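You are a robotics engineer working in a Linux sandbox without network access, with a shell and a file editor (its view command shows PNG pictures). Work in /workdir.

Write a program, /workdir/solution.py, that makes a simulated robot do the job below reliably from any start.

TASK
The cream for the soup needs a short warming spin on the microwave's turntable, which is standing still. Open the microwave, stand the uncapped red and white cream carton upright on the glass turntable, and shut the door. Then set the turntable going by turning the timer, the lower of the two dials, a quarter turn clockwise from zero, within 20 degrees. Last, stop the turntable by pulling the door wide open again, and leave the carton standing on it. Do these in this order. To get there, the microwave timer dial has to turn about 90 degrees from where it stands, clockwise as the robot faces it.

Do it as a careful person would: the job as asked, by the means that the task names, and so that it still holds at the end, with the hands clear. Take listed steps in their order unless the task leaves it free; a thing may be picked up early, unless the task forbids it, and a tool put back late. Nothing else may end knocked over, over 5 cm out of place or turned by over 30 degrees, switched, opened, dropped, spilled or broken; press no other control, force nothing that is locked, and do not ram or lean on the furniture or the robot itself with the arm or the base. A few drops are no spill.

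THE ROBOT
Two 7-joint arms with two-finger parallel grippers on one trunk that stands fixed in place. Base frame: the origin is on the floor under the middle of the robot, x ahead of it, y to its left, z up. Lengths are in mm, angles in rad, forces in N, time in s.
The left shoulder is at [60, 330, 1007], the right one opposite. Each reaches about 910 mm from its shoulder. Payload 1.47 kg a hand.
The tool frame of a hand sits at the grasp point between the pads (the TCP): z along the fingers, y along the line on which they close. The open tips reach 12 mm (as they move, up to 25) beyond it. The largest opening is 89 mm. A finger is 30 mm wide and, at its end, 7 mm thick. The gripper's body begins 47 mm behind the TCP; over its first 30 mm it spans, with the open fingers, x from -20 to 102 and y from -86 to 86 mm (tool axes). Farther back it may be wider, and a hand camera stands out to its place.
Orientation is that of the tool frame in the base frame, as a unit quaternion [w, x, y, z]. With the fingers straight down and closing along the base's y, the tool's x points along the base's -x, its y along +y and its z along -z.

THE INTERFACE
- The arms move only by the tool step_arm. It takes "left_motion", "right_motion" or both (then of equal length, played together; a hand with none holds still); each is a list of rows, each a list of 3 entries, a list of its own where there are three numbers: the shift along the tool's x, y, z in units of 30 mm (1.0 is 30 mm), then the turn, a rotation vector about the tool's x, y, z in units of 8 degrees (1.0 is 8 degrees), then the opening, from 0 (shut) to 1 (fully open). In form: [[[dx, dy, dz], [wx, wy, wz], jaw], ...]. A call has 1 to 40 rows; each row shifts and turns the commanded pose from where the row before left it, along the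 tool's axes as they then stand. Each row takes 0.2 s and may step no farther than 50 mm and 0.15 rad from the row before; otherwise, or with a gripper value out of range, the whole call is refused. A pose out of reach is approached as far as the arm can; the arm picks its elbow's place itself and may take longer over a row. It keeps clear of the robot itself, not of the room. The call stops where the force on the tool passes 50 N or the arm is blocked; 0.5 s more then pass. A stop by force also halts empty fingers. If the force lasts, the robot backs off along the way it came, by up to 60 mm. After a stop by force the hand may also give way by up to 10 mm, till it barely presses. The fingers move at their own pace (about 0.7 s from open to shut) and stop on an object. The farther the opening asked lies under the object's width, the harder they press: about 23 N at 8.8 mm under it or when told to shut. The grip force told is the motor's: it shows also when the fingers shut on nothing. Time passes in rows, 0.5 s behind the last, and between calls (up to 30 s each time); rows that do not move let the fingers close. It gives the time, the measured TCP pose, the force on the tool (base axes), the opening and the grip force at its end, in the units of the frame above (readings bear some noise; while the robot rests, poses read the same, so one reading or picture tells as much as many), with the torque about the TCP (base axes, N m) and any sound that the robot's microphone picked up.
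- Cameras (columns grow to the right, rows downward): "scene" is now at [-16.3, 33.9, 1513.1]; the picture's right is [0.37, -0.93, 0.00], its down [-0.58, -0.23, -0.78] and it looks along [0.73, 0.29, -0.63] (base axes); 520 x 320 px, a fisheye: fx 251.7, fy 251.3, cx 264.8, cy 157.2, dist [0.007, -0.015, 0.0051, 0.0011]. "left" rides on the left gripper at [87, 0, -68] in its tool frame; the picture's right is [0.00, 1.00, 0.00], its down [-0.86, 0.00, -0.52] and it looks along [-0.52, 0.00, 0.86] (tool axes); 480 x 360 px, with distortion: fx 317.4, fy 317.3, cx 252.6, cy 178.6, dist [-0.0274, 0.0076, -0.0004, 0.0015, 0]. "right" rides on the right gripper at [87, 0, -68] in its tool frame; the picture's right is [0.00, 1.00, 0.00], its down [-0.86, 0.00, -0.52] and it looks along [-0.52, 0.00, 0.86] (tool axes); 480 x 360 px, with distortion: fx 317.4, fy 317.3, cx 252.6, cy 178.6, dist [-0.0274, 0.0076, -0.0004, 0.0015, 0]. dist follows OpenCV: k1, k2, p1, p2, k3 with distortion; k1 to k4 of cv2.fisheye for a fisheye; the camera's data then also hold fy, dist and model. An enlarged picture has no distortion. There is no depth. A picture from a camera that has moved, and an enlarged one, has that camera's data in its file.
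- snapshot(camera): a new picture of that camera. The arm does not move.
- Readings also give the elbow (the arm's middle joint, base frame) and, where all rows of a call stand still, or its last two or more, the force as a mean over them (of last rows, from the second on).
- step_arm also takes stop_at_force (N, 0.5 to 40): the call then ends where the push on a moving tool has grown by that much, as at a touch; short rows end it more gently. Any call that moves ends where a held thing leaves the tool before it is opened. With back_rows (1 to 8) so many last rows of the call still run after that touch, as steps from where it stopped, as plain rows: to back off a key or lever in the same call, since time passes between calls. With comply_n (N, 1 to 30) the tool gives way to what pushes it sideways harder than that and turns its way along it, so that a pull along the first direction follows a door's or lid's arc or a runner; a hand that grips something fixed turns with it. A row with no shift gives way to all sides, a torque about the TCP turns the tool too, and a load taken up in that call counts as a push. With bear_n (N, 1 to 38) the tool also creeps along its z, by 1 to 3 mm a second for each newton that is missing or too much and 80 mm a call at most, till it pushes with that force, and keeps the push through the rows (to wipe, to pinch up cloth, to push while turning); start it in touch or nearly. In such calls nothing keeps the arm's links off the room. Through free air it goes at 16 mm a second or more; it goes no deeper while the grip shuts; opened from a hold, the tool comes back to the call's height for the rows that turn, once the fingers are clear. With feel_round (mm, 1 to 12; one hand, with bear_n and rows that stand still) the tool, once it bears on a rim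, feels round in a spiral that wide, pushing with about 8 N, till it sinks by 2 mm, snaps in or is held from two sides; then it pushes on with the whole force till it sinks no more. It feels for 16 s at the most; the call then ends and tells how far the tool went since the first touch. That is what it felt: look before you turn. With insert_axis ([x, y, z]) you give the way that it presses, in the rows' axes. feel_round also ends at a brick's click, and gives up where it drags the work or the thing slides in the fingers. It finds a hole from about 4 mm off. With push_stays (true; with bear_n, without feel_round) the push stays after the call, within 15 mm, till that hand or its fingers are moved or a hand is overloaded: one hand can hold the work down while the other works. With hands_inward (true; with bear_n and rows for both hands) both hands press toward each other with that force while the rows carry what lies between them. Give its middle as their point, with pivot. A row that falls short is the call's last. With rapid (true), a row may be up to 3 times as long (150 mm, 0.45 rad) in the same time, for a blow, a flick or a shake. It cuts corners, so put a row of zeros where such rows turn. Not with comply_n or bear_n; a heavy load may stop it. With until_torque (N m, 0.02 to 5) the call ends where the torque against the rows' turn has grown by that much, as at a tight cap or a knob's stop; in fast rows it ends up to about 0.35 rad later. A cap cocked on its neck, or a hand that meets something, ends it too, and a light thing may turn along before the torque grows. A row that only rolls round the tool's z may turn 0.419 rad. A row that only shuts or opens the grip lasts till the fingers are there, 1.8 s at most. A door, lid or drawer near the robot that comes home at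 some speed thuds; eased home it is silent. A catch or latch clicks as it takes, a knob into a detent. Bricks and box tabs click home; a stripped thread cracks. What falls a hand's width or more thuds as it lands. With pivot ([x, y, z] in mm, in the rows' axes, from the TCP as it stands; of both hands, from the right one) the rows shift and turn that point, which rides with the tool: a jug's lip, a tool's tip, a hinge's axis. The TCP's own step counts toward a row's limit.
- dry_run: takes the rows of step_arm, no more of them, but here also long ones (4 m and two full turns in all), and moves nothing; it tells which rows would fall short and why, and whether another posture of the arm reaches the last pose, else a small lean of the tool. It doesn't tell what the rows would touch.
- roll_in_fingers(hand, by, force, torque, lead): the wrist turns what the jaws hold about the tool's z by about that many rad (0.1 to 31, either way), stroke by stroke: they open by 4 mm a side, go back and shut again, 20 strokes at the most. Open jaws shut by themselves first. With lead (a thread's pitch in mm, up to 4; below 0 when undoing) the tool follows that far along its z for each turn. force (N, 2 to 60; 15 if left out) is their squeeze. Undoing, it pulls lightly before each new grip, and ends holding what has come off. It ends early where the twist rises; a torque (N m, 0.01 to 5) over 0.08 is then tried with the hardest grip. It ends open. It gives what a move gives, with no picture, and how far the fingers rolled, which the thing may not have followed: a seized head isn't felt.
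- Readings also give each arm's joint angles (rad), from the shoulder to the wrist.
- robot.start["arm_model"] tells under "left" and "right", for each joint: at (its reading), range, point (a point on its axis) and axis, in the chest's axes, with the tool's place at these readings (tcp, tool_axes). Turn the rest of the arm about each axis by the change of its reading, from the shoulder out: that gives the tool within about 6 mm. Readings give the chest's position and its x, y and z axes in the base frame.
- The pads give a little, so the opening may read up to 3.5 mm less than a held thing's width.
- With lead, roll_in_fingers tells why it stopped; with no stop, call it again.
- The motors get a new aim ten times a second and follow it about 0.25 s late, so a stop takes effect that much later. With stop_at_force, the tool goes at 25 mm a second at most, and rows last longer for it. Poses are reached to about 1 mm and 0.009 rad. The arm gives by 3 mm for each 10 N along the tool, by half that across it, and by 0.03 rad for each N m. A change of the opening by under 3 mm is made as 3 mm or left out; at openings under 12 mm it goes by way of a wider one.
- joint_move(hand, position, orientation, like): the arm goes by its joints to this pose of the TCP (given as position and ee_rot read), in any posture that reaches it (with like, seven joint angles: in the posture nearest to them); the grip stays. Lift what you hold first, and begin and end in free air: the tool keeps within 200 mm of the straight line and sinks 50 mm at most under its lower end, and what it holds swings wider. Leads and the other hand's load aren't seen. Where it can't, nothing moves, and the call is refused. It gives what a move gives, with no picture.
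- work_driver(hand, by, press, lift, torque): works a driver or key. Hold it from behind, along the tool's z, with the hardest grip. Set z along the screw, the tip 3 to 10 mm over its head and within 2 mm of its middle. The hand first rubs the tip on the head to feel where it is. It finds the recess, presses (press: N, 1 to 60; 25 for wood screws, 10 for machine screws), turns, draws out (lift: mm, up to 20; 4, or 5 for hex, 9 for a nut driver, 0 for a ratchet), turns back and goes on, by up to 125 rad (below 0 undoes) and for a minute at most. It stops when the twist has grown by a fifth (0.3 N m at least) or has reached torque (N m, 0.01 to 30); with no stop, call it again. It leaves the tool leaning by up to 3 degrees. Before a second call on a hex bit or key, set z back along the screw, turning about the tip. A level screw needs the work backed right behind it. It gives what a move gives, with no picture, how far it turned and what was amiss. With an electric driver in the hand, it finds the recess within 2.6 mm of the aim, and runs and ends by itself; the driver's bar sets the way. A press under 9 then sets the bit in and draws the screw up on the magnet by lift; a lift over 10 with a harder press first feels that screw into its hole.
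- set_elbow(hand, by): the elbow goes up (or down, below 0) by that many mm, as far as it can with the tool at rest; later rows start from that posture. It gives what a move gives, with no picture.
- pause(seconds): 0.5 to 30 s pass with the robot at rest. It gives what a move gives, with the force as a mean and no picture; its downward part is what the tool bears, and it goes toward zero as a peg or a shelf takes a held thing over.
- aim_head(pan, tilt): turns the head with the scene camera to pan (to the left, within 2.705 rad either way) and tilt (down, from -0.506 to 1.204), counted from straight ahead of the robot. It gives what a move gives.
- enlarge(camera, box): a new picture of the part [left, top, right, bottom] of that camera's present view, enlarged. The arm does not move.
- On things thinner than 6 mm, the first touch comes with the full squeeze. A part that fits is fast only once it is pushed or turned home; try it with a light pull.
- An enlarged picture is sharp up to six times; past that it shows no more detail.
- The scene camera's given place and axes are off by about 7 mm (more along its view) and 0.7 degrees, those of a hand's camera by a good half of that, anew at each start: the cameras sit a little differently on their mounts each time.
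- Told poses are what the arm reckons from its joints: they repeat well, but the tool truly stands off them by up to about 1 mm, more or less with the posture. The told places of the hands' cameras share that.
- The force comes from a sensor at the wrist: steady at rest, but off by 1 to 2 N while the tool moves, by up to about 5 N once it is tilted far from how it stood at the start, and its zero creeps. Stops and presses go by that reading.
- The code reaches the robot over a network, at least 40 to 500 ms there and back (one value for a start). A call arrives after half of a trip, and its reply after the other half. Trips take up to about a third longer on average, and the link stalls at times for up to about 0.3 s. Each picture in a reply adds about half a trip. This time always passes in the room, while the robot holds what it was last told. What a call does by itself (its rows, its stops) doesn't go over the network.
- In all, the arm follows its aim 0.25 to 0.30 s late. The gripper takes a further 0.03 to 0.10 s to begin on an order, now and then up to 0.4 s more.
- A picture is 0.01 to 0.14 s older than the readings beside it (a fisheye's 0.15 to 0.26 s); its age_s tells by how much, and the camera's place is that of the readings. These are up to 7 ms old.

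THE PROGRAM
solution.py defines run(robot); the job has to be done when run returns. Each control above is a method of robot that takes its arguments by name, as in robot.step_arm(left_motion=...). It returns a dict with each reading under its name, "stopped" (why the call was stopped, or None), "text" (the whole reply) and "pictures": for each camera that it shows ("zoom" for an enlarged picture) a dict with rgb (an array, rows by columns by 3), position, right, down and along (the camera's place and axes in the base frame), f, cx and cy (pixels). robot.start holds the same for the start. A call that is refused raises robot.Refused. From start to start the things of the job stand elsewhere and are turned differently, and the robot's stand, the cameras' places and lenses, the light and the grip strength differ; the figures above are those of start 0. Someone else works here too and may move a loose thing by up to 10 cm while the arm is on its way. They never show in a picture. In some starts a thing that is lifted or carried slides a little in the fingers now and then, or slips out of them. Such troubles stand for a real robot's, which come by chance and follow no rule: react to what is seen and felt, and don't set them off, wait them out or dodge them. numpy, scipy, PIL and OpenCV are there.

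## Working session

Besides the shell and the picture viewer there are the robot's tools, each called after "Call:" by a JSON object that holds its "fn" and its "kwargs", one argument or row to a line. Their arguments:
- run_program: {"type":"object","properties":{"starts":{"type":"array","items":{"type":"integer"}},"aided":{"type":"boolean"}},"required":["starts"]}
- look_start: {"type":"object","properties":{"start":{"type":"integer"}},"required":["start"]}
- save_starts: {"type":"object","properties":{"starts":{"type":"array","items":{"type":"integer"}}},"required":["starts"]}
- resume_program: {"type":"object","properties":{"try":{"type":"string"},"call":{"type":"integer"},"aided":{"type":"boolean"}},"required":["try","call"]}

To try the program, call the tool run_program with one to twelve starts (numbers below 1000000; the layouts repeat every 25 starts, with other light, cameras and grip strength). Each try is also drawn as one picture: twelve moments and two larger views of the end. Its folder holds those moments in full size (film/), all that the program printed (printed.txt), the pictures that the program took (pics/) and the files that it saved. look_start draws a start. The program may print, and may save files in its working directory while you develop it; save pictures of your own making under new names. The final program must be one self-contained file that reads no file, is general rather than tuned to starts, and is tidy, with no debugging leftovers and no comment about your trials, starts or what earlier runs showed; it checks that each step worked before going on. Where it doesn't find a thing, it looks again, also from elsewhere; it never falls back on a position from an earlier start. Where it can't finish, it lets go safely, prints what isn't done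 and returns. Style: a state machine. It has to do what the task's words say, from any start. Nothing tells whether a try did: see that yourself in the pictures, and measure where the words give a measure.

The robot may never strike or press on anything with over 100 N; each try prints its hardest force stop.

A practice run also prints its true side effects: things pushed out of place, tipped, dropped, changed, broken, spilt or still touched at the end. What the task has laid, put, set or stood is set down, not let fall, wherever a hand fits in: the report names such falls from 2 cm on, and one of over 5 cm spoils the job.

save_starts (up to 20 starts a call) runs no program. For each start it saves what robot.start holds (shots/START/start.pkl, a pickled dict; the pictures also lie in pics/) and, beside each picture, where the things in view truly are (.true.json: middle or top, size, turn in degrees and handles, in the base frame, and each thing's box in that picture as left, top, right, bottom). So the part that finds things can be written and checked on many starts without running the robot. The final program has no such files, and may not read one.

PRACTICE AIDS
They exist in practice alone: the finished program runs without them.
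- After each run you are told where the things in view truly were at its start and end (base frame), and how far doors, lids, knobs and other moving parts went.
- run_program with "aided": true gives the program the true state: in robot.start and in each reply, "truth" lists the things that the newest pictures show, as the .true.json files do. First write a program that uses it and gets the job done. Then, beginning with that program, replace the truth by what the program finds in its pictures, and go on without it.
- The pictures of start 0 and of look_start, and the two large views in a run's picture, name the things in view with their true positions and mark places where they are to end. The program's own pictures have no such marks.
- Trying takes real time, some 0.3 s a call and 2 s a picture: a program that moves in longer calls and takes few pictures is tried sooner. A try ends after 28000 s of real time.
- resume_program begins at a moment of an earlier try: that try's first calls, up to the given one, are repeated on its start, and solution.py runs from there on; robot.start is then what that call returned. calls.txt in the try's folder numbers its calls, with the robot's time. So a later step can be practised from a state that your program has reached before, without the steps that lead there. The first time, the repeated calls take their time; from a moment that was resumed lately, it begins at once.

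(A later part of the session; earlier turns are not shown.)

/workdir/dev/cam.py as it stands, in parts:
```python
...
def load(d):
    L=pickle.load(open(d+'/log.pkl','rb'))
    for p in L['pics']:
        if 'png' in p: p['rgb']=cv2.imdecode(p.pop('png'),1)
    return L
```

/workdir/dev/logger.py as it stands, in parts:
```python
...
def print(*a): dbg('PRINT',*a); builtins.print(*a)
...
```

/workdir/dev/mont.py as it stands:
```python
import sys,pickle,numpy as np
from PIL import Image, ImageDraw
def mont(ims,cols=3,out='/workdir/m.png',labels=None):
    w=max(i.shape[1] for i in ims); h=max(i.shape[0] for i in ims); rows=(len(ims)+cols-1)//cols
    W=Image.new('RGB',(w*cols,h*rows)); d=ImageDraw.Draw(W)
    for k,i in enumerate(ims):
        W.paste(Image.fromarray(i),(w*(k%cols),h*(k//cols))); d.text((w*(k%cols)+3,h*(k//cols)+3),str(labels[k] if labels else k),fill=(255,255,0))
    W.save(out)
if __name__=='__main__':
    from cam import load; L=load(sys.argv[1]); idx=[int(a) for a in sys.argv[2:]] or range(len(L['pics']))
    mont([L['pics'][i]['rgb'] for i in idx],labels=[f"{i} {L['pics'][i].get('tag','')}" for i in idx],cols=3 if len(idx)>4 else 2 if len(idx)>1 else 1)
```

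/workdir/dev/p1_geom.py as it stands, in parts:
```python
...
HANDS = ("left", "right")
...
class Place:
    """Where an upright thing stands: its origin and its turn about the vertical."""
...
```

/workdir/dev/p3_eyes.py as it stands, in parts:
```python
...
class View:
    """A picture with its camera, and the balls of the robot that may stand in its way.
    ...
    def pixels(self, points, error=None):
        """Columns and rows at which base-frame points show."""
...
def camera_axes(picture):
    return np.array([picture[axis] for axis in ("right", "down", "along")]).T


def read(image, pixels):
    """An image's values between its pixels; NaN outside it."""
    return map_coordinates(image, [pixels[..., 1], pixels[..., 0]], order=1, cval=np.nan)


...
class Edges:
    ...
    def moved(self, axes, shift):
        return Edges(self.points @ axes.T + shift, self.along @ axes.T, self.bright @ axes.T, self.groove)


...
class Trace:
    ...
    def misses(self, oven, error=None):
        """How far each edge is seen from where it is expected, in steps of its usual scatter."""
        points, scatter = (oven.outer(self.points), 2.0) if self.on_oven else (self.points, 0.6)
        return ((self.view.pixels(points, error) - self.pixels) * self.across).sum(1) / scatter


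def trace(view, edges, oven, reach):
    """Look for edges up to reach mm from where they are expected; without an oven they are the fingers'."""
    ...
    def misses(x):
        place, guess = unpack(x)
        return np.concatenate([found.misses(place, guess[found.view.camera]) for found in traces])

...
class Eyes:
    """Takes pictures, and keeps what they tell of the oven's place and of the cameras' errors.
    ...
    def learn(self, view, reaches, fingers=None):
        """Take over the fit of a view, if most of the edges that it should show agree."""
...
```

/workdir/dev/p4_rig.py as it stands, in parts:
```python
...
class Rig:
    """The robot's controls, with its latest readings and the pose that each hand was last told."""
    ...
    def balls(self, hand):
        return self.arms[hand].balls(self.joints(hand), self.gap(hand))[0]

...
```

```bash
cd /workdir && cat > dev/rp.py <<'E'
import sys,glob,pickle,json,re; sys.path.insert(0,'/workdir/dev')
import numpy as np
from cam import load
from mont import mont
exec(''.join(open('/workdir/dev/%s.py'%n).read() for n in('p1_geom','p2_plan','p4_rig','p3_eyes')))
np.set_printoptions(precision=2,suppress=True,linewidth=200)
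def pose(st,h):
    w,x,y,z=st[h+'_ee_rot']; return np.array(st[h+'_position']),Rotation.from_quat([x,y,z,w]).as_matrix()
class FakeRobot: pass
def setup(d):
    L=load(d); r=FakeRobot(); r.start=dict(L['start']); r.start['pictures']={c:{k:np.array(v) if isinstance(v,list) else v for k,v in json.load(open(f'{d}/pics/000_{c}.json')).items()} for c in('scene','left','right')}
    rig=Rig(r); eyes=Eyes(rig)
    def view(i):
        p=L['pics'][i]; rig.now=p['state']; j=i
        while L['pics'][j].get('box') is not None: j-=1
        return View(p,p['cam'],camera_axes(L['pics'][j]),eyes.errors[p['cam']],np.concatenate([rig.balls(h) for h in HANDS]))
    return L,rig,eyes,view
def draw(v,sets,k=1):
    im=cv2.resize(np.ascontiguousarray(v.picture['rgb']),None,fx=k,fy=k,interpolation=cv2.INTER_CUBIC)
    for uv,col in sets:
        for u in uv:
            if np.isfinite(u).all() and np.abs(u).max()<3000: cv2.circle(im,(int((u[0]*k+(k-1)/2)*16),int((u[1]*k+(k-1)/2)*16)),20,col,-1,cv2.LINE_AA,4)
    return im
E
cat > t.py <<'E'
exec(open('dev/rp.py').read())
ims=[]
for d in ('runs/010_start6',):
    L,rig,eyes,view=setup(d); eyes.oven=Place(*L['oven_est']); print(eyes.learn(view(2),(30,12,4)),eyes.oven)
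    for i in (3,4):
        v=view(i); f=eyes.open_fingers[v.camera].moved(v.mount,v.picture['position'])
        o,er,new,agree=eyes.fit(v,eyes.oven,(8,3,1.5),f); print(agree,new[0].sought,len(new[0].points),er[v.camera],new[0].misses(o))
        t0=trace(v,f,None,8)
        ims.append(draw(v,[(v.pixels(f.points),(255,0,0)),(v.pixels(f.points,er[v.camera]),(0,255,0)),(t0.pixels,(255,255,0))],3)[600:])
mont(ims,1)
E
python3 t.py
```

```text
True Place(at=array([603.78, 213.69, 919.14]), yaw=np.float64(0.010513063248989095))
26 44 29 [-4.79 -0.31 -1.65  0.   -0.    0.  ] [-0.48 -0.36  0.4   2.54  2.45  0.32 -0.69  1.94 -0.55 -0.08  0.01  0.06 -0.15 -0.2  -0.1   0.09 -0.2   0.41  0.46  0.33  0.36  0.33  0.32  0.34  0.09  0.16  0.15  0.14  0.16]
12 46 14 [ 0.89  0.41  0.98 -0.    0.   -0.  ] [ 0.8   0.6   0.09 -0.17  1.58  0.25  0.18  0.15  0.4   0.21  0.23  0.12  1.88  0.17]
```

View /workdir/m.png

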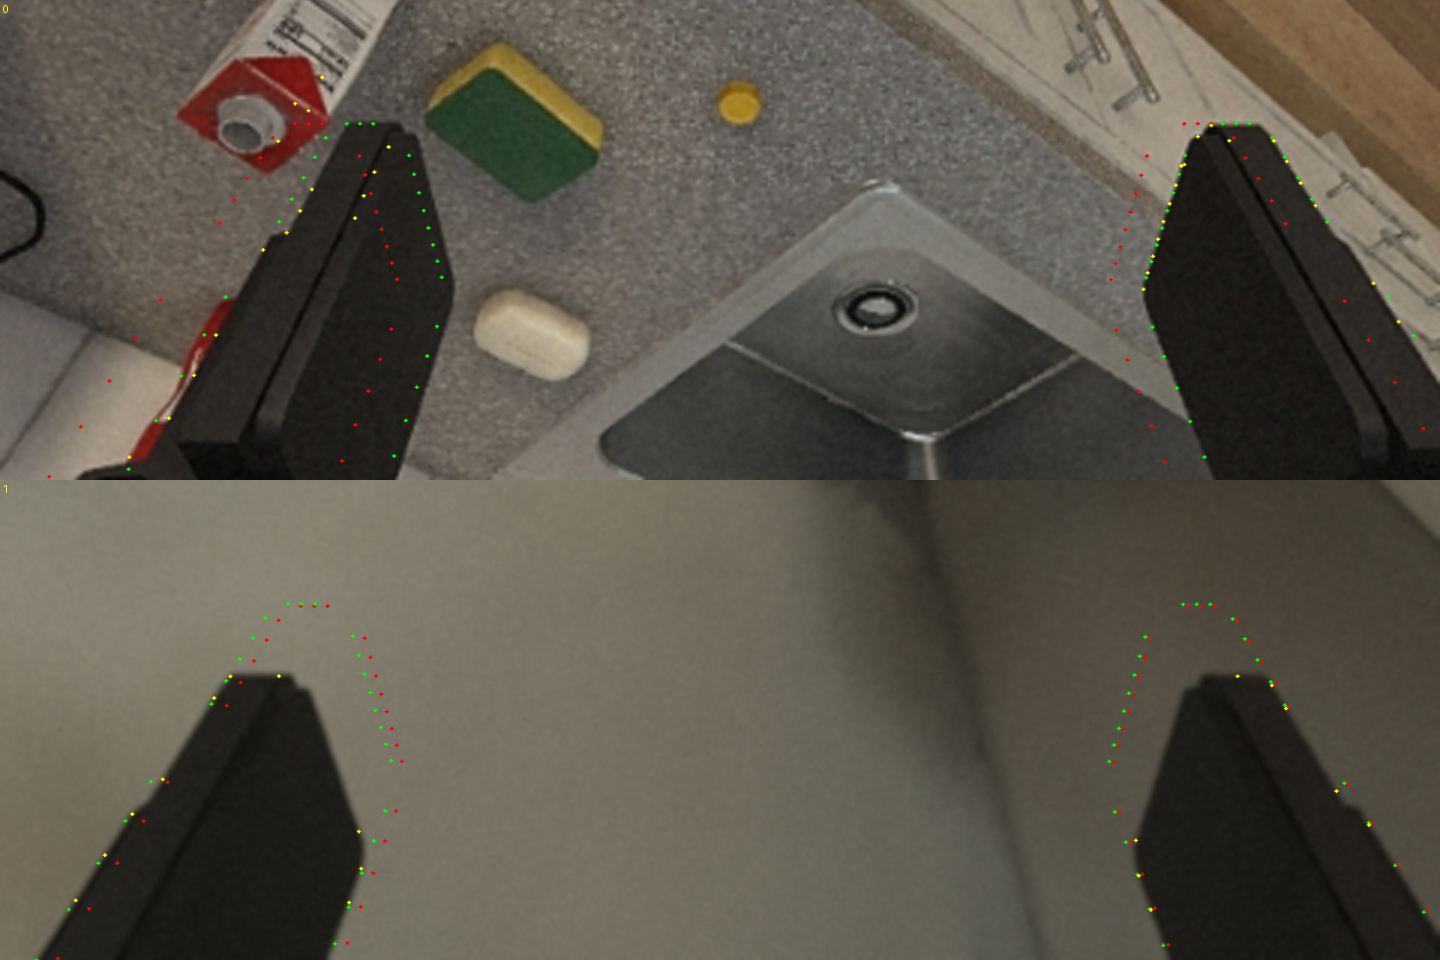

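```bash
cd /workdir; ls; ls dev; cat dev/build.sh; wc -l dev/p*.py dev/logger.py; cat dev/p1_geom.py
```

```text
dev
m.png
m1.png
m2.png
pics
runs
shots
solution.py
start0
t.py
tt.py
build.sh
cam.py
e1.py
e2.py
e3.py
e4.py
e5.py
e6.py
elb.py
errs.pkl
fc.py
jm.pkl
jm.py
jm2.py
jm3.py
lib0.py
logger.py
mont.py
off.py
overlay.py
p1_geom.py
p2_plan.py
p3_eyes.py
p3_stub.py
p4_rig.py
p5_job.py
p5_old.py
rp.py
sg.py
sl.py
v1.py
v2.py
v3.py
vh.py
#!/bin/bash
# build.sh stub|dev|final
cd /workdir/dev
case $1 in
stub) cat p1_geom.py p2_plan.py p3_stub.py p4_rig.py p5_job.py logger.py;;
dev) cat p1_geom.py p2_plan.py p4_rig.py p3_eyes.py p5_job.py logger.py;;
final) cat p1_geom.py p2_plan.py p4_rig.py p3_eyes.py p5_job.py;;
esac > ../solution.py
  278 dev/p1_geom.py
  345 dev/p2_plan.py
  447 dev/p3_eyes.py
   48 dev/p3_stub.py
  121 dev/p4_rig.py
  372 dev/p5_job.py
  245 dev/p5_old.py
   53 dev/logger.py
 1909 total
"""Warm a carton of cream in the microwave: load it, start the timer, open the door again.

Lengths are in mm, angles in rad unless given through DEG. The "oven frame" has its origin on the
counter under the door's hinge, x into the oven, y to the left and z up.
"""
from collections import Counter
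from dataclasses import dataclass, replace

import cv2
import numpy as np
from scipy.ndimage import gaussian_filter1d, map_coordinates
from scipy.spatial.transform import Rotation

DEG = np.pi / 180
HANDS = ("left", "right")
UP = np.array([0.0, 0.0, 1.0])
FULL_GAP = 89.0
WORKTOP = 910.0     # the usual height of a worktop, where the search for the oven begins

# The microwave, in the oven frame.
BAR = np.array([-38.0, -317.0, 0.0])
TIMER = np.array([0.0, -401.0, 97.0])
PLATE = np.array([179.0, -180.0, 52.0])
CEILING = 240.0
OPENING = 92 * DEG  # how far the door is pulled open
RIDGE = 31.0        # how far the ridge of a dial stands out

# The carton: half its width, and the heights of its red top and of its spout.
CARTON_HALF, CARTON_TOP, CARTON_SPOUT = 27.0, 121.0, 133.0


# ---------------------------------------------------------------- geometry

def turn(axis, angle):
    """Rotation matrices about a coordinate axis (0, 1 or 2) for an angle or an array of them."""
    angle = np.asarray(angle, float)
    i, j = (axis + 1) % 3, (axis + 2) % 3
    m = np.zeros(angle.shape + (3, 3))
    m[..., axis, axis] = 1
    m[..., i, i] = m[..., j, j] = np.cos(angle)
    m[..., j, i] = np.sin(angle)
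    m[..., i, j] = -np.sin(angle)
    return m


def aim(yaw, pitch, roll=0.0):
    """Tool axes for fingers that head along yaw and dip by pitch; the camera is on top at roll 0."""
    level = np.array([[0.0, 0, 1], [0, -1, 0], [1, 0, 0]])
    return turn(2, yaw) @ turn(1, pitch) @ level @ turn(2, roll)


def vec(x, y, z):
    return np.stack(np.broadcast_arrays(x, y, z), -1).astype(float)


def unit(v):
    return v / np.maximum(np.linalg.norm(v, axis=-1, keepdims=True), 1e-9)


def heading(yaw):
    return vec(np.cos(yaw), np.sin(yaw), 0)


def rotate(m, v):
    return np.einsum("...ij,...j->...i", m, v)


def from_rotvec(v):
    return Rotation.from_rotvec(v).as_matrix()


def to_rotvec(m):
    return Rotation.from_matrix(m).as_rotvec()


def wrap(angle, period=2 * np.pi):
    return (angle + period / 2) % period - period / 2


@dataclass
class Place:
    """Where an upright thing stands: its origin and its turn about the vertical."""
    at: np.ndarray
    yaw: float

    @property
    def axes(self):
        return turn(2, self.yaw)

    def outer(self, points):
        return np.asarray(points) @ self.axes.T + self.at

    def inner(self, points):
        return (np.asarray(points) - self.at) @ self.axes

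    def seen_from(self, frame):
        return Place(frame.inner(self.at), self.yaw - frame.yaw)

    def placed_in(self, frame):
        return Place(frame.outer(self.at), self.yaw + frame.yaw)


# ---------------------------------------------------------------- the arms

# Balls that cover the right arm when all joints read zero: link, place from the shoulder, radius.
LINK_BALLS = np.array([
    [0, 0, 0, -220, 52], [0, 0, 0, -140, 52], [1, 0, 0, -70, 50], [1, 0, 0, 0, 50],
    [2, 0, 72, 0, 52], [2, 0, 72, 100, 52], [2, 0, 0, 105, 48],
    [3, 0, 0, 165, 46], [3, 20, 10, 228, 46], [3, 52, 22, 293, 47], [3, 52, -30, 293, 47],
    [4, 52, -65, 293, 45], [4, -25, -60, 372, 48], [4, -25, 0, 372, 47], [4, -25, 0, 430, 44],
    [5, -25, 0, 488, 43], [5, -25, -28, 545, 37], [5, -25, -55, 590, 30], [5, -25, -44, 635, 38],
    [6, -25, 24, 635, 40], [6, -63, 10, 635, 41], [6, -101, 0, 630, 43], [6, -101, 0, 675, 41],
    [6, -101, 0, 718, 41]], float)
# Balls that cover the hand, in the tool frame: place, radius, share of the gap by which y grows.
HAND_BALLS = np.array([
    [0, 0, -120, 43, 0], [0, 16, -82, 35, 0], [0, -16, -82, 35, 0], [94, 0, -84, 20, 0],
    [58, 0, -112, 14, 0], [0, 36, -62, 22, 0.31], [0, -36, -62, 22, -0.31],
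    [0, 13, -26, 17, 0.5], [0, -13, -26, 17, -0.5], [0, 3, 7, 16, 0.5], [0, -3, 7, 16, -0.5]], float)
N_LINK, N_FINGER = len(LINK_BALLS), 4
BALL_RADIUS = np.r_[LINK_BALLS[:, 4], HAND_BALLS[:, 3]].astype(np.float32)
BALL_LINK = np.r_[LINK_BALLS[:, 0], np.full(len(HAND_BALLS), 7)].astype(int)
# The room that each ball should have around it: the links need more than the hand.
BALL_ROOM = np.r_[np.where(LINK_BALLS[:, 0] == 6, 18, 28), np.full(len(HAND_BALLS), 10)].astype(np.float32)
SELF_PAIRS = np.array([(a, b) for a in range(N_LINK) for b in range(a, len(BALL_LINK))
                       if BALL_LINK[b] - BALL_LINK[a] >= 2 and a < 19 and b > 12
                       and not (a > 8 and b < 16) and not (a > 16 and b < N_LINK + 3)]).T


class Arm:
    """Kinematics of one arm, for many postures at a time."""

    def __init__(self, start, hand):
        model = start["arm_model"][hand]
        self.hand = hand
        self.low, self.high = np.array(model["range"]).T
        chest = np.array(start["chest position"])
        left, _, right = np.linalg.svd(np.array(model["tool_axes"]).T)
        self._define(np.array(model["point"]) + chest, np.array(model["axis"]),
                     np.array(model["tcp"]) + chest, left @ right)
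        rot, shift = self._links(-np.array([model["at"]]))
        self._define(rotate(rot[0, :7], self.point) + shift[0, :7], rotate(rot[0, :7], self.axis),
                     rot[0, 7] @ self.tcp + shift[0, 7], rot[0, 7] @ self.tool_axes)
        self.shoulder = self.point[0]
        self.link_balls = self.shoulder + LINK_BALLS[:, 1:4] * [1, 1 if hand == "right" else -1, 1]

    def _define(self, point, axis, tcp, tool_axes):
        self.point, self.tcp, self.tool_axes = point, tcp, tool_axes
        self.axis = axis / np.linalg.norm(axis, axis=1, keepdims=True)
        self.skew = np.cross(np.eye(3), self.axis[:, None])

    def _links(self, q):
        joint = (np.eye(3) + np.sin(q)[..., None, None] * self.skew
                 + (1 - np.cos(q))[..., None, None] * (self.skew @ self.skew))
        rot, shift = np.empty((len(q), 8, 3, 3)), np.zeros((len(q), 8, 3))
        rot[:, 0] = np.eye(3)
        for i in range(7):
            rot[:, i + 1] = rot[:, i] @ joint[:, i]
            shift[:, i + 1] = shift[:, i] + (rot[:, i] - rot[:, i + 1]) @ self.point[i]
        return rot, shift

    def tool(self, q):
        rot, shift = self._links(np.atleast_2d(q))
        return rot[:, 7] @ self.tcp + shift[:, 7], rot[:, 7] @ self.tool_axes

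    def balls(self, q, gap):
        rot, shift = self._links(np.atleast_2d(q))
        link = BALL_LINK[:N_LINK]
        hand = HAND_BALLS[:, :3] + np.outer(HAND_BALLS[:, 4], [0, gap, 0])
        hand = hand @ self.tool_axes.T + self.tcp
        return np.concatenate([rotate(rot[:, link], self.link_balls) + shift[:, link],
                               hand @ rot[:, 7].transpose(0, 2, 1) + shift[:, 7, None]], 1)

    def solve(self, q, position, axes, rounds, inset=None):
        """Least joint motion towards the poses: the postures, their miss and how deft they are."""
        for done in range(rounds + 1):
            rot, shift = self._links(q)
            tcp, now = rot[:, 7] @ self.tcp + shift[:, 7], rot[:, 7] @ self.tool_axes
            error = np.c_[(position - tcp) / 300, 0.5 * np.cross(now, axes, axis=1).sum(2)]
            axis = rotate(rot[:, :7], self.axis)
            lever = tcp[:, None] - rotate(rot[:, :7], self.point) - shift[:, :7]
            jacobian = np.concatenate([np.cross(axis, lever) / 300, axis], 2)
            square = jacobian.transpose(0, 2, 1) @ jacobian + 3e-4 * np.eye(6)
            if done == rounds:
                miss = np.abs(error).max(1) + np.abs(now - axes).max((1, 2))
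                return q, miss, np.sqrt(np.linalg.eigvalsh(square)[:, 0])
            step = (jacobian @ np.linalg.solve(square, error[..., None]))[..., 0]
            q = q + step / np.maximum(1, np.abs(step).max(1, keepdims=True) / 0.6)
            if inset is not None:
                q = np.clip(q, self.low + inset, self.high - inset)


# ---------------------------------------------------------------- the room

def boxes(*spans):
    """Boxes (x from, x to, y from, y to, z from, z to) as middles and half sizes."""
    spans = np.array(spans, np.float32).reshape(-1, 3, 2)
    return spans.mean(2), (spans[..., 1] - spans[..., 0]) / 2


TRUNK = boxes((-175, 175, -480, 480, 0, 742), (-145, -72, -36, 36, 0, 1450), (-170, 25, -85, 85, 1420, 1600))
UNSEEN_ROOM = boxes((260, 2000, -2000, 2000, 0, 1200), (-2000, 2000, -2000, -620, 0, 1200),
                    (-2000, 2000, 620, 2000, 0, 1200))
FLOORS = boxes((-242, 420, -505, 2000, -910, 0), (30, 360, -455, 0, 0, 41), (45, 315, -315, -45, 0, 56))
KITCHEN = boxes(
    (30, 360, -27, 0, 0, 268), (30, 360, -455, -333, 0, 268), (30, 360, -455, 0, CEILING, 268),
    (330, 900, -2000, 2000, 0, 2000), (0, 30, -455, -343, 0, 268),      # oven, wall and panel
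    (-2000, 900, -1500, -950, -910, 2000),                              # side wall
    (-170, 330, 305, 2000, 0, 36), (210, 330, 0, 2000, 0, 330))         # low and tall clutter
DIALS = boxes((-33, 0, -424, -378, 74, 120), (-33, 0, -424, -378, 171, 217))
DOOR = boxes((0, 30, -343, 0, 18, 266))
HANDLE = boxes((-45, -31, -324, -310, 60, 222), (-38, 0, -323, -311, 71, 83), (-38, 0, -323, -311, 199, 211))
CARTON = boxes((-29, 29, -29, 29, 0, CARTON_TOP), (-13, 13, -13, 13, 0, CARTON_SPOUT))
CARTON_BALLS = np.array([(x, y, z) for x in (-16, 16) for y in (-16, 16) for z in (16, 48, 82, 118)], float)
CARTON_BALL_RADIUS = 15.0


def distance(points, solid):
    """Distance of points (n, m, 3) from the nearest of some boxes; below zero inside."""
    nearest = np.full(points.shape[:2], np.inf, np.float32)
    x, y, z = np.ascontiguousarray(points.transpose(2, 0, 1), np.float32)
    for middle, half in zip(*solid):
        dx, dy, dz = (np.abs(c - m) - h for c, m, h in zip((x, y, z), middle, half))
        outside = np.sqrt(np.maximum(dx, 0) ** 2 + np.maximum(dy, 0) ** 2 + np.maximum(dz, 0) ** 2)
        nearest = np.minimum(nearest, outside + np.minimum(np.maximum(np.maximum(dx, dy), dz), 0))
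    return nearest


@dataclass
class Room:
    """What an arm has to keep clear of. The carton's place is in the oven frame."""
    oven: Place = None
    door: float = 0.0
    carton: Place = None
    other: np.ndarray = None

    def margins(self, arm, q, gap, door=None, carton=None, touches=None, carries=False):
        """Room to spare for each posture, by kind: 1 is enough and 0 is contact.

        touches names what the fingers may touch; carton is (places, yaws) where it has been moved.
        """
        balls = arm.balls(q, gap)
        first, second = SELF_PAIRS
        apart = np.linalg.norm((balls[:, first] - balls[:, second]).astype(np.float32), axis=2)
        found = {"joints": np.minimum(q - arm.low, arm.high - q).min(1) / 0.3,
                 "itself": (apart - BALL_RADIUS[first] - BALL_RADIUS[second]).min(1) / 14,
                 "trunk": (distance(balls[:, 4:], TRUNK) - BALL_RADIUS[4:]).min(1) / 30}
        if self.other is not None:
            apart = (balls ** 2).sum(2)[..., None] + (self.other ** 2).sum(1) - 2 * balls @ self.other.T
            found["other arm"] = ((np.sqrt(np.abs(apart)) - BALL_RADIUS).min(2) - BALL_RADIUS).min(1) / 35

        def spare(name, points, solid):
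            room = (distance(points, solid) - BALL_RADIUS) / BALL_ROOM
            found[name] = room[:, 4:-N_FINGER if name == touches else None].min(1)

        if self.oven is None:
            spare("room", balls, UNSEEN_ROOM)
            return found
        balls = self.oven.inner(balls)
        to_door = turn(2, -(self.door if door is None else door))
        spare("floors", balls, FLOORS)
        spare("kitchen", balls, KITCHEN)
        spare("dials", balls, DIALS)
        spare("door", balls @ to_door, DOOR)
        spare("handle", balls @ to_door, HANDLE)
        if carton is None and self.carton is not None:
            carton = self.carton.at[None], self.carton.yaw
        if carton is not None:
            at, axes = carton[0][:, None], turn(2, carton[1])
            spare("carton", (balls - at) @ axes, CARTON)
            if carries:
                load = CARTON_BALLS @ np.swapaxes(axes, -1, -2) + at
                room = [distance(load, KITCHEN), distance(load, DIALS),
                        distance(load @ to_door, DOOR), distance(load @ to_door, HANDLE)]
                found["load"] = (np.min(room, (0, 2)) - CARTON_BALL_RADIUS) / 18
        return found

    def margin(self, *args, **kwargs):
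        return np.min(np.broadcast_arrays(*self.margins(*args, **kwargs).values()), 0)
```

```bash
cd /workdir; cat dev/p2_plan.py
```

```text
# ---------------------------------------------------------------- paths and their planning

@dataclass
class Leg:
    """A stretch of a tool path in the oven frame, for n variants: (n, steps, 3) and (n, steps, 3, 3)."""
    position: np.ndarray
    axes: np.ndarray
    gap: float
    touches: str = None
    door: np.ndarray = None
    carton: tuple = None
    carries: bool = False

    def poses(self, oven):
        """The first variant's poses in the base frame."""
        return list(zip(oven.outer(self.position[0]), oven.axes @ self.axes[0]))


def between(start, end, steps):
    """Values from start to end, both included, along a new second axis."""
    start, end = np.broadcast_arrays(start, end)
    return np.linspace(start, end, steps + 1, axis=1)


def square_to(yaw, faces):
    """The yaw nearest to the given one that meets a face of the carton squarely (any, if faces is None)."""
    return yaw if faces is None else yaw + wrap(faces - yaw, np.pi / 2)


def slide(start, end, yaw, pitch, steps, gap, end_yaw=None, **details):
    """A straight leg, along which the tool may turn about the vertical."""
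    yaws = between(yaw, yaw if end_yaw is None else end_yaw, steps)
    return Leg(between(start, end, steps), aim(yaws, pitch[:, None]), gap, **details)


def haul(start, end, yaw, end_yaw, pitch, steps, height):
    """A straight leg with the carton upright in the fingers, gripped at a height over its foot."""
    leg = slide(start, end, yaw, pitch, steps, 2 * CARTON_HALF, end_yaw, touches="carton", carries=True)
    leg.carton = leg.position - np.reshape(height, (-1, 1, 1)) * UP, between(yaw, end_yaw, steps)
    return leg


class Path:
    """A family of tool paths. A choice of values between low and high picks one variant."""
    low = high = None
    GAP = FULL_GAP      # the opening of the fingers on their way in and out

    def legs(self, choice):
        raise NotImplementedError

    def cost(self, choice):
        """How much each variant is disliked, apart from its margins."""
        return np.zeros(len(choice))

    def settle(self, choice):
        """Replace values that legs() would round by the rounded ones."""


class ViewPath(Path):
    """Show a target to the hand's camera, from two places."""
    # bearing of the camera, its dip, its distance, camera below, change of the bearing
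    low = np.array([-25 * DEG, 15 * DEG, 340, -1, -1])
    high = np.array([25 * DEG, 42 * DEG, 430, 1, 1])
    CAMERA, LEAN = np.array([87, 0, -68]), 31.3 * DEG

    def __init__(self, target):
        self.target = np.array(target)

    def legs(self, choice):
        bearing, dip, away, below, side = choice.T[..., None]
        bearing = bearing + np.sign(side) * np.linspace(-14, 14, 4) * DEG
        axes = aim(bearing, dip + np.sign(below) * self.LEAN, np.pi * (below > 0))
        camera = self.target - away[..., None] * aim(bearing, dip)[..., 2]
        return {"pass": Leg(camera - axes @ self.CAMERA, axes, FULL_GAP)}

    def cost(self, choice):
        return 0.5 * np.abs(choice[:, 0]) + 0.5 * (choice[:, 1] - 15 * DEG) + (choice[:, 2] - 340) / 600


class DoorPath(Path):
    """Take the bar handle, swing the door while the bar swivels between the pads, let go."""
    GAP, BACK = 44.0, 65.0
    # pitch, camera below, height of the grip, swivel when shut, its bulge half way, swivel when open
    low = np.array([0, -1, 122, -55 * DEG, -35 * DEG, -55 * DEG])
    high = np.array([75 * DEG, 1, 165, 60 * DEG, 35 * DEG, 100 * DEG])

    def __init__(self, start, end):
        self.angles = np.linspace(start, end, 13)

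    def legs(self, choice):
        pitch, below, height, shut, bulge, wide = choice.T[..., None]
        part, roll = self.angles / OPENING, np.pi * (below > 0)
        yaw = shut + (wide - shut) * part + 4 * bulge * part * (1 - part) - self.angles
        axes = aim(yaw, pitch, roll)
        position = rotate(turn(2, -self.angles), BAR) + height[..., None] * UP - 2 * axes[..., 2]
        clear = position - self.BACK * heading(yaw)

        def straight(start, end, step):
            return Leg(between(start[:, step], end[:, step], 2), axes[:, [step] * 3], self.GAP, "handle",
                       self.angles[[step] * 3])

        return {"reach": straight(clear, position, 0), "swing": Leg(position, axes, 12, "handle", self.angles),
                "leave": straight(position, clear, -1)}

    def cost(self, choice):
        return 0.15 * (np.abs(choice[:, 5] - choice[:, 3]) + 2 * np.abs(choice[:, 4]) + np.abs(choice[:, 3]))


class ShiftPath(Path):
    """Carry the carton low over the counter to a spot, and leave it there turned as wanted."""
    HEIGHT, LIFT, LANE = CARTON_TOP - 24, 16.0, -160.0
    # yaw at the grip, pitch, turn on the way, share of that turn at the two bends
    low = np.array([-180 * DEG, 25 * DEG, -150 * DEG, 0, 0])
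    high = np.array([180 * DEG, 110 * DEG, 150 * DEG, 0.6, 0.6])

    def __init__(self, carton, spot):
        self.carton, self.spot = carton, spot

    def yaws(self, choice):
        start = square_to(choice[:, 0], self.carton.yaw)
        return start, square_to(start + choice[:, 2], self.spot.yaw)

    def settle(self, choice):
        start, end = self.yaws(choice)
        choice[:, 0], choice[:, 2] = start, end - start

    def legs(self, choice):
        first, last = self.yaws(choice)
        pitch, ones = choice[:, 1], np.ones((len(choice), 1))
        start, end = (ones * [at[0], at[1], self.HEIGHT] for at in (self.carton.at, self.spot.at))
        back = [110 * UP * np.sin(pitch)[:, None] - 95 * heading(yaw) * np.cos(pitch)[:, None]
                + 30 * UP * np.cos(pitch)[:, None] for yaw in (first, last)]
        bends = [start + self.LIFT * UP, ones * [self.LANE, min(start[0, 1], max(70, start[0, 1] - 90)), 0],
                 ones * [self.LANE, (start[0, 1] + 3 * end[0, 1]) / 4, 0], end + self.LIFT * UP]
        for bend in bends:
            bend[:, 2] = self.HEIGHT + self.LIFT
        yaws = [first, first + (last - first) * choice[:, 3] / 2, last - (last - first) * choice[:, 4] / 2, last]
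        legs = {"reach": slide(start + back[0], start, first, pitch, 3, FULL_GAP, touches="carton")}
        for i, steps in enumerate((4, 8, 4)):
            legs[f"carry {i}"] = haul(bends[i], bends[i + 1], yaws[i], yaws[i + 1], pitch, steps, self.HEIGHT)
        parked = between(end - self.HEIGHT * UP, end - self.HEIGHT * UP, 3), between(last, last, 3)
        legs["leave"] = slide(end, end + back[1], last, pitch, 3, FULL_GAP, touches="carton", carton=parked)
        return legs

    def cost(self, choice):
        first, last = self.yaws(choice)
        return 0.08 * np.abs(last - first) + 0.2 * np.abs(choice[:, 1] - 60 * DEG)


class LoadPath(Path):
    """Take the carton from its side with a level hand and stand it on the turntable."""
    HEIGHT, LIFT = 54.0, 16.0
    INNER_GAP, SLIM_GAP = 78.0, 20.0    # the openings for letting go in the oven and for leaving it
    # yaw at the grip, pitch, the place and yaw before the oven, y and yaw in its mouth, x and yaw inside
    low = np.array([-100 * DEG, -2 * DEG, -170, -290, -60 * DEG, -235, -40 * DEG, PLATE[0] - 30, -30 * DEG])
    high = np.array([130 * DEG, 2 * DEG, -50, -130, 90 * DEG, -125, 65 * DEG, PLATE[0], 35 * DEG])

    def __init__(self, carton):
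        """A carton without a yaw is one that will be turned to suit the plan."""
        self.carton = carton

    def grip_yaw(self, choice):
        return square_to(choice[:, 0], self.carton.yaw)

    def settle(self, choice):
        choice[:, 0] = self.grip_yaw(choice)

    def legs(self, choice):
        _, pitch, front_x, front_y, front_yaw, mouth_y, mouth_yaw, inside_x, inside_yaw = choice.T
        yaw, low = self.grip_yaw(choice), self.HEIGHT + self.LIFT
        high = CEILING - 11 - (94 * np.cos(pitch) + 84 * np.sin(pitch) + 20)
        start = np.ones((len(choice), 1)) * [*self.carton.at[:2], self.HEIGHT]
        near = start - 62 * heading(yaw) + 10 * UP
        front, mouth = vec(front_x, front_y, low), vec(-22, mouth_y, high)
        inside, down = vec(inside_x, PLATE[1], high), vec(inside_x, PLATE[1], PLATE[2] + self.HEIGHT)
        stands = [(between(at, at, 3) - self.HEIGHT * UP, between(turned, turned, 3))
                  for at, turned in ((start, yaw), (down, inside_yaw))]
        clear = down - 62 * heading(inside_yaw)
        out = vec(-40, mouth_y, down[:, 2])
        return {"descend": slide(near - 40 * heading(yaw) + 95 * UP, near, yaw, pitch, 3, FULL_GAP,
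                                 carton=stands[0]),
                "reach": slide(near, start, yaw, pitch, 3, FULL_GAP, touches="carton", carton=stands[0]),
                "carry 0": haul(start + self.LIFT * UP, front, yaw, front_yaw, pitch, 6, self.HEIGHT),
                "carry 1": haul(front, mouth, front_yaw, mouth_yaw, pitch, 4, self.HEIGHT),
                "enter": haul(mouth, inside, mouth_yaw, inside_yaw, pitch, 6, self.HEIGHT),
                "leave": slide(down, clear, inside_yaw, pitch, 3, self.INNER_GAP, touches="carton", carton=stands[1]),
                "exit": slide(clear, out, inside_yaw, pitch, 3, self.SLIM_GAP, mouth_yaw, carton=stands[1])}

    def cost(self, choice):
        turned = np.abs(np.diff([self.grip_yaw(choice), choice[:, 4], choice[:, 6], choice[:, 8]], axis=0))
        return 0.08 * turned.sum(0) + (PLATE[0] - choice[:, 7]) / 200 + 2 * np.abs(choice[:, 1])


class DialPath(Path):
    """Take the timer by its round body and turn it clockwise about its own axis."""
    GAP, BACK = 66.0, 60.0
    # roll about the dial's axis at the grip, tilt of the tool about the line on which the fingers close
    low = np.array([-180 * DEG, -50 * DEG])
    high = np.array([180 * DEG, 50 * DEG])

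    def __init__(self, by):
        self.by = by

    def legs(self, choice):
        roll, tilt = choice.T[..., None]
        axes = turn(0, roll + np.linspace(0, self.by, 9)) @ aim(0.0, tilt)
        centre = TIMER - vec(7 + 13 * np.cos(tilt) + 15 * np.abs(np.sin(tilt)), 0, 0)
        position = centre - 8 * axes[..., 2]
        clear = position - [self.BACK, 0, 0]
        return {"reach": Leg(between(clear[:, 0], position[:, 0], 2), axes[:, [0] * 3], self.GAP, "dials"),
                "turn": Leg(position, axes, 42, "dials"),
                "leave": Leg(between(position[:, -1], clear[:, -1], 2), axes[:, [-1] * 3], self.GAP, "dials")}

    def cost(self, choice):
        return 0.5 * np.abs(choice[:, 1])


@dataclass
class Plan:
    """A variant of a path for one arm, with the postures at its two ends."""
    arm: Arm
    path: Path
    choice: np.ndarray
    first: np.ndarray
    last: np.ndarray
    margin: float
    score: float

    @property
    def hand(self):
        return self.arm.hand

    def legs(self):
        return self.path.legs(self.choice[None])


def follow(arm, room, legs, q, floor):
    """Least margin of each variant along its legs, and the last posture; those under floor drop out."""
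    least, q, alive = np.full(len(q), 1.4), q.copy(), np.arange(len(q))
    for leg in legs.values():
        for step in range(leg.position.shape[1]):
            if not len(alive):
                return least, q
            moved, miss, deft = arm.solve(q[alive], room.oven.outer(leg.position[alive, step]),
                                          room.oven.axes @ leg.axes[alive, step], 3)
            carton = leg.carton and (leg.carton[0][alive, step], leg.carton[1][alive, step])
            margin = room.margin(arm, moved, leg.gap, None if leg.door is None else leg.door[step],
                                 carton, leg.touches, leg.carries)
            margin = np.minimum(margin, np.where(miss < 0.01, (deft - 0.05) / 0.1, -9))
            least[alive], q[alive] = np.minimum(least[alive], margin), moved
            alive = alive[least[alive] > floor]
    return least, q


def search(arm, room, path, near, rng, effort=1, around=None):
    """Sample variants and postures, then refine the best. Returns a Plan, or None."""
    span, count = path.high - path.low, 3000 * effort
    choice = rng.uniform(path.low, path.high, (count, len(span)))
    q = rng.uniform(arm.low + 0.3, arm.high - 0.3, (count, 7))
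    q[:count // 6] = near + rng.normal(0, 0.4, (count // 6, 7))
    if around is not None:
        choice, q = np.array([around.choice] * 2), np.array([around.first, around.last])
    best = None
    for spread in (0, 0.15, 0.1, 0.06, 0.03):
        if spread:
            parent = rng.integers(len(choice), size=500 * effort)
            noise = rng.normal(0, spread, (len(parent), len(span))) * (rng.random((len(parent), len(span))) < 0.6)
            choice = np.r_[choice, np.clip(choice[parent] + noise * span, path.low, path.high)]
            q = np.r_[q, q[parent] + rng.normal(0, 2.5 * spread, (len(parent), 7))]
        path.settle(choice)
        legs = path.legs(choice)
        start = next(iter(legs.values()))
        q, miss, _ = arm.solve(q, room.oven.outer(start.position[:, 0]), room.oven.axes @ start.axes[:, 0],
                               6 if spread else 16, inset=0.15)
        choice, q = choice[miss < 0.01], q[miss < 0.01]
        if not len(q):
            return best
        floor = -2.5 if best is None else min(best.margin - 0.5, 0.5)
        margin, last = follow(arm, room, path.legs(choice), q, floor)
        score = np.where(margin > floor, np.minimum(margin, 0.7 + 0.3 * margin), -20 + margin)
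        score -= 0.5 * path.cost(choice) + 0.012 * np.abs(q - near).sum(1)
        order = np.argsort(-score)[:40 if spread > 0.1 or not spread else 12]
        top = order[0]
        if margin[top] <= floor:
            return best
        best = Plan(arm, path, choice[top], q[top], last[top], margin[top], score[top])
        order = order[margin[order] > floor]
        choice, q = choice[order], q[order]
    return best


def route(arm, room, start, goal, gap, rng):
    """Postures that lead from start to goal by straight joint moves clear of the room, or None."""
    ends = room.margin(arm, np.array([start, goal]), gap)

    def clear(a, b):
        q = np.linspace(a, b, int(np.abs(b - a).max() / 0.04) + 2)
        wanted = np.full(len(q), 3.0)
        for end, margin in zip((start, goal), ends):
            wanted = np.minimum(wanted, margin - 0.2 + 4 * np.abs(q - end).max(1))
        found = room.margins(arm, q, gap)
        limits = {"joints": 0.4, "itself": 0.6, "trunk": 1.0, "other arm": 1.0}
        return all((found[kind] >= np.minimum(wanted, limits.get(kind, 1.8))).all() for kind in found)

    def grow(tree, target):
        nodes, parents = tree
        index = int(np.argmin(np.linalg.norm(np.array(nodes) - target, axis=1)))
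        while True:
            way = target - nodes[index]
            last = np.abs(way).max() <= 0.4
            new = target if last else nodes[index] + way * 0.4 / np.abs(way).max()
            if not clear(nodes[index], new):
                return index, False
            nodes.append(new)
            parents.append(index)
            index = len(nodes) - 1
            if last:
                return index, True

    def branch(tree, index):
        return [tree[0][index]] + (branch(tree, tree[1][index]) if index else [])

    if clear(start, goal):
        return [start, goal]
    trees, ways = (([start], [0]), ([goal], [0])), []
    for attempt in range(1500):
        side = attempt % 2
        middle = start + (goal - start) * rng.random()
        sample = np.clip(middle + rng.normal(0, rng.choice([0.4, 0.8, 1.6]), 7), arm.low + 0.15, arm.high - 0.15)
        here, _ = grow(trees[side], sample)
        there, met = grow(trees[1 - side], trees[side][0][here])
        if met:
            way = branch(trees[side], here)[::-1] + branch(trees[1 - side], there)[1:]
            way, short = way[::-1] if side else way, [start]
            while len(way) > 1:
                far = next((i for i in range(len(way) - 1, 1, -1) if clear(way[0], way[i])), 1)
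                short.append(way[far])
                way = way[far:]
            ways.append(short)
            trees = ([start], [0]), ([goal], [0])
        if len(ways) == 3 or ways and attempt > 300:
            break
    return min(ways, key=lambda w: np.abs(np.diff(w, axis=0)).max(1).sum() + 0.5 * len(w), default=None)
```

```bash
cd /workdir; cat dev/p4_rig.py; cat dev/logger.py
```

```text
# ---------------------------------------------------------------- the robot

class Trouble(Exception):
    """A step did not work out."""


class Rig:
    """The robot's controls, with its latest readings and the pose that each hand was last told."""

    def __init__(self, robot):
        self.robot, self.now = robot, robot.start
        self.arms = {hand: Arm(robot.start, hand) for hand in HANDS}
        self.told = {hand: self.pose(hand) for hand in HANDS}
        self.jaw = {hand: min(1.0, self.gap(hand) / FULL_GAP) for hand in HANDS}

    def pose(self, hand):
        w, x, y, z = self.now[hand + "_ee_rot"]
        return np.array(self.now[hand + "_position"]), Rotation.from_quat([x, y, z, w]).as_matrix()

    def joints(self, hand):
        return np.array(self.now[hand + "_joint angles"])

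    def gap(self, hand):
        return self.now[hand + "_finger_gap"]

    def balls(self, hand):
        return self.arms[hand].balls(self.joints(hand), self.gap(hand))[0]

    def stands_at(self, hand, q):
        """Whether the tool has the pose of a posture, in that posture or one close to it."""
        (position,), _ = self.arms[hand].tool(q)
        return np.linalg.norm(self.pose(hand)[0] - position) < 6 and np.abs(self.joints(hand) - q).max() < 0.6

    def call(self, control, **arguments):
        try:
            reply = getattr(self.robot, control)(**arguments)
        except self.robot.Refused as refusal:
            raise Trouble(f"{control} was refused: {refusal}") from refusal
        if "left_position" in reply:
            self.now = reply
        return reply

    def rows(self, hand, poses, stride, swing):
        """Rows from the told pose through the given ones, at most stride mm and swing rad each."""
        (position, axes), rows = self.told[hand], []
        for to_position, to_axes in poses:
            shift, spin = to_position - position, to_rotvec(axes.T @ to_axes)
            count = int(np.ceil(max(np.linalg.norm(shift) / stride, np.linalg.norm(spin) / swing) - 1e-3))
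            for _ in range(count):
                rows.append([(axes.T @ shift / count / 30).tolist(), (spin / count / (8 * DEG)).tolist(),
                             self.jaw[hand]])
                position, axes = position + shift / count, axes @ from_rotvec(spin / count)
        return rows

    def reaches(self, hand, poses):
        rows = self.rows(hand, poses, 500, 1.5)[:40]
        return f"{hand} hand would fall short" not in self.call("dry_run", **{hand + "_motion": rows})

    def move(self, hand, poses, stride=30.0, swing=0.11, gap=None, touch=None, slack=8.0):
        """Go through the poses. With touch (N), stop at that force and tell whether it came."""
        if gap is not None:
            self.jaw[hand] = min(1.0, gap / FULL_GAP)
        rows = self.rows(hand, poses, stride, swing)
        options = {} if touch is None else {"stop_at_force": touch}
        for first in range(0, len(rows), 40):
            stopped = self.call("step_arm", **{hand + "_motion": rows[first:first + 40]}, **options)["stopped"]
            if stopped:
                self.told[hand] = self.pose(hand)
                if touch is not None and "as much as was asked" in stopped:
                    return True
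                raise Trouble(stopped)
        self.told[hand] = poses[-1]
        position, axes = self.pose(hand)
        if (np.linalg.norm(position - poses[-1][0]) > slack
                or np.linalg.norm(to_rotvec(axes.T @ poses[-1][1])) > 0.01 * slack):
            self.told[hand] = position, axes
            raise Trouble(f"the {hand} hand fell short of its pose")
        return False

    def creep(self, hand, poses):
        """Go slowly through poses where the hand should touch nothing."""
        if self.move(hand, poses, stride=15, swing=0.08, touch=12):
            raise Trouble(f"the {hand} hand met something on its way")

    def shift(self, hand, by, **options):
        position, axes = self.told[hand]
        return self.move(hand, [(position + by, axes)], **options)

    def grip(self, hand, gap):
        """Drive the fingers to a gap."""
        self.jaw[hand] = min(1.0, gap / FULL_GAP)
        self.call("step_arm", **{hand + "_motion": [[[0, 0, 0], [0, 0, 0], self.jaw[hand]]]})

    def holds(self, hand, width):
        return self.jaw[hand] == 0 and abs(self.gap(hand) - width) < 6

    def swing_joints(self, hand, start, goal):
        """A straight joint move, in pieces so short that the arm keeps to it."""
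        pieces = int(np.ceil(max(np.abs(goal - start).max() / 0.8, np.abs(goal - start).sum() / 2.4)))
        for q in np.linspace(start, goal, pieces + 1)[1:]:
            (position,), (axes,) = self.arms[hand].tool(q)
            x, y, z, w = Rotation.from_matrix(axes).as_quat().tolist()
            reply = self.call("joint_move", hand=hand, position=position.tolist(), orientation=[w, x, y, z],
                              like=q.tolist())
            self.told[hand] = self.pose(hand)
            if reply["stopped"]:
                raise Trouble(reply["stopped"])
            if np.abs(self.joints(hand) - q).max() > 0.25:
                return False
        return True

    def aim_head(self, pan, tilt):
        self.call("aim_head", pan=float(pan), tilt=float(np.clip(tilt, -0.5, 1.2)))

    def snapshot(self, camera):
        return self.call("snapshot", camera=camera)["pictures"][camera]

    def enlarge(self, camera, box):
        return self.call("enlarge", camera=camera, box=[int(side) for side in box])["pictures"]["zoom"]

import pickle, builtins, traceback, functools
LOG={'log':[],'pics':[]}; _dbg=[]; _J={}
np.set_printoptions(precision=2,suppress=True,linewidth=200)
def dbg(*a): _dbg.append('%6.1f '%_J['job'].rig.now['clock']+' '.join(map(str,a)))
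def print(*a): dbg('PRINT',*a); builtins.print(*a)
_call=Rig.call
def _logged(self,control,**kw):
    prev=self.now
    try: r=_call(self,control,**kw)
    except Trouble as e:
        LOG['log'].append((control+' REFUSED',kw,{k:v for k,v in self.now.items() if k!='pictures'})); raise
    if control in('snapshot','enlarge'):
        p=dict(next(iter(r['pictures'].values()))); p.update(cam=kw['camera'],tag=LOG.get('state','')+(' zoom' if control=='enlarge' else ''),state={k:v for k,v in self.now.items() if k not in('pictures','truth')},truth=r.get('truth'),box=kw.get('box')); LOG['pics'].append(p)
    elif 'left_position' in r:
        LOG['log'].append((control,kw,{k:v for k,v in r.items() if k!='pictures'}))
        h=kw.get('hand') or ('left' if 'left_motion' in kw else 'right')
        if control=='joint_move':
            e=np.abs(np.array(r[h+'_joint angles'])-kw['like']).max()
            if e>.2: dbg('   JOINT ERR %.2f'%e,h,np.array(prev[h+'_joint angles']),np.array(kw['like']),np.array(r[h+'_joint angles']))
        if control=='step_arm' and (r['stopped'] or 'heard' in r['text'] or np.linalg.norm(r[h+'_ft_force'])>10): dbg('   step',h,(r['stopped'] or '')[:60],r[h+'_position'],r[h+'_ft_force'],r[h+'_finger_gap'],r['text'].partition('heard')[2][:40])
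    return r
Rig.call=_logged
def _show(x):
    if isinstance(x,Place): return '(%s %s)'%(np.round(x.at,1),None if x.yaw is None else round(x.yaw/DEG,1))
    if isinstance(x,Plan): return '%s %s m%.2f %s'%(type(x.path).__name__,x.hand,x.margin,np.round(np.where(np.abs(x.path.high)<4,x.choice/DEG,x.choice)))
    if isinstance(x,(list,tuple)): return '['+', '.join(map(_show,x))+']'
    if isinstance(x,float): return '%.2f'%x
    return str(x)
def _wrap(owner,name,state=False,extra=None):
    f=owner[name] if isinstance(owner,dict) else getattr(owner,name)
    @functools.wraps(f)
    def g(*a,**k):
        if state: LOG['state']=name; dbg('==',name)
        r=f(*a,**k)
        if not state: dbg('   ',name,'#%d'%(len(LOG['pics'])-1),extra(r,*a) if extra else _show(r))
        return r
    if isinstance(owner,dict): owner[name]=g
    else: setattr(owner,name,g)
for n in 'find_oven check measure_oven shift_carton open_door load_carton shut_door set_timer finish let_go give_up'.split(): _wrap(Job,n,True)
_wrap(Job,'plan'); _wrap(Eyes,'learn',extra=lambda r,s,v,*a:'%s %s %s %s %s'%(r,v.camera,'fingers' if len(a)>1 else '',_show(s.oven),np.r_[v.error[:3],v.error[3:]/DEG]))
_wrap(Eyes,'carton_at'); _wrap(globals(),'standing_cartons'); _wrap(globals(),'carton_sag'); _wrap(globals(),'ridge_angle',extra=lambda r,*a:'%.0f %.1f'%(r[0]/DEG,r[1]))
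_wrap(globals(),'door_scores',extra=lambda r,*a:'%d %.2f'%(r.argmax(),r.max())); _wrap(globals(),'route',extra=lambda r,*a:'%s %s'%(a[0].hand,r and len(r)))
def run(robot):
    LOG['start']={k:v for k,v in robot.start.items() if k!='pictures'}
    try:
        _J['job']=job=Job(robot); job.run()
    except Exception:
        _dbg.append(traceback.format_exc()); builtins.print('CRASH',_dbg[-1][-300:])
    finally:
        e=_J['job'].eyes; LOG['errors']=e.errors; LOG['oven_est']=e.oven and (e.oven.at,e.oven.yaw)
        for p in LOG['pics']: p['png']=cv2.imencode('.png',p.pop('rgb'))[1]
        pickle.dump(LOG,open('log.pkl','wb')); open('debug.txt','w').write('\n'.join(_dbg)+'\n')
```

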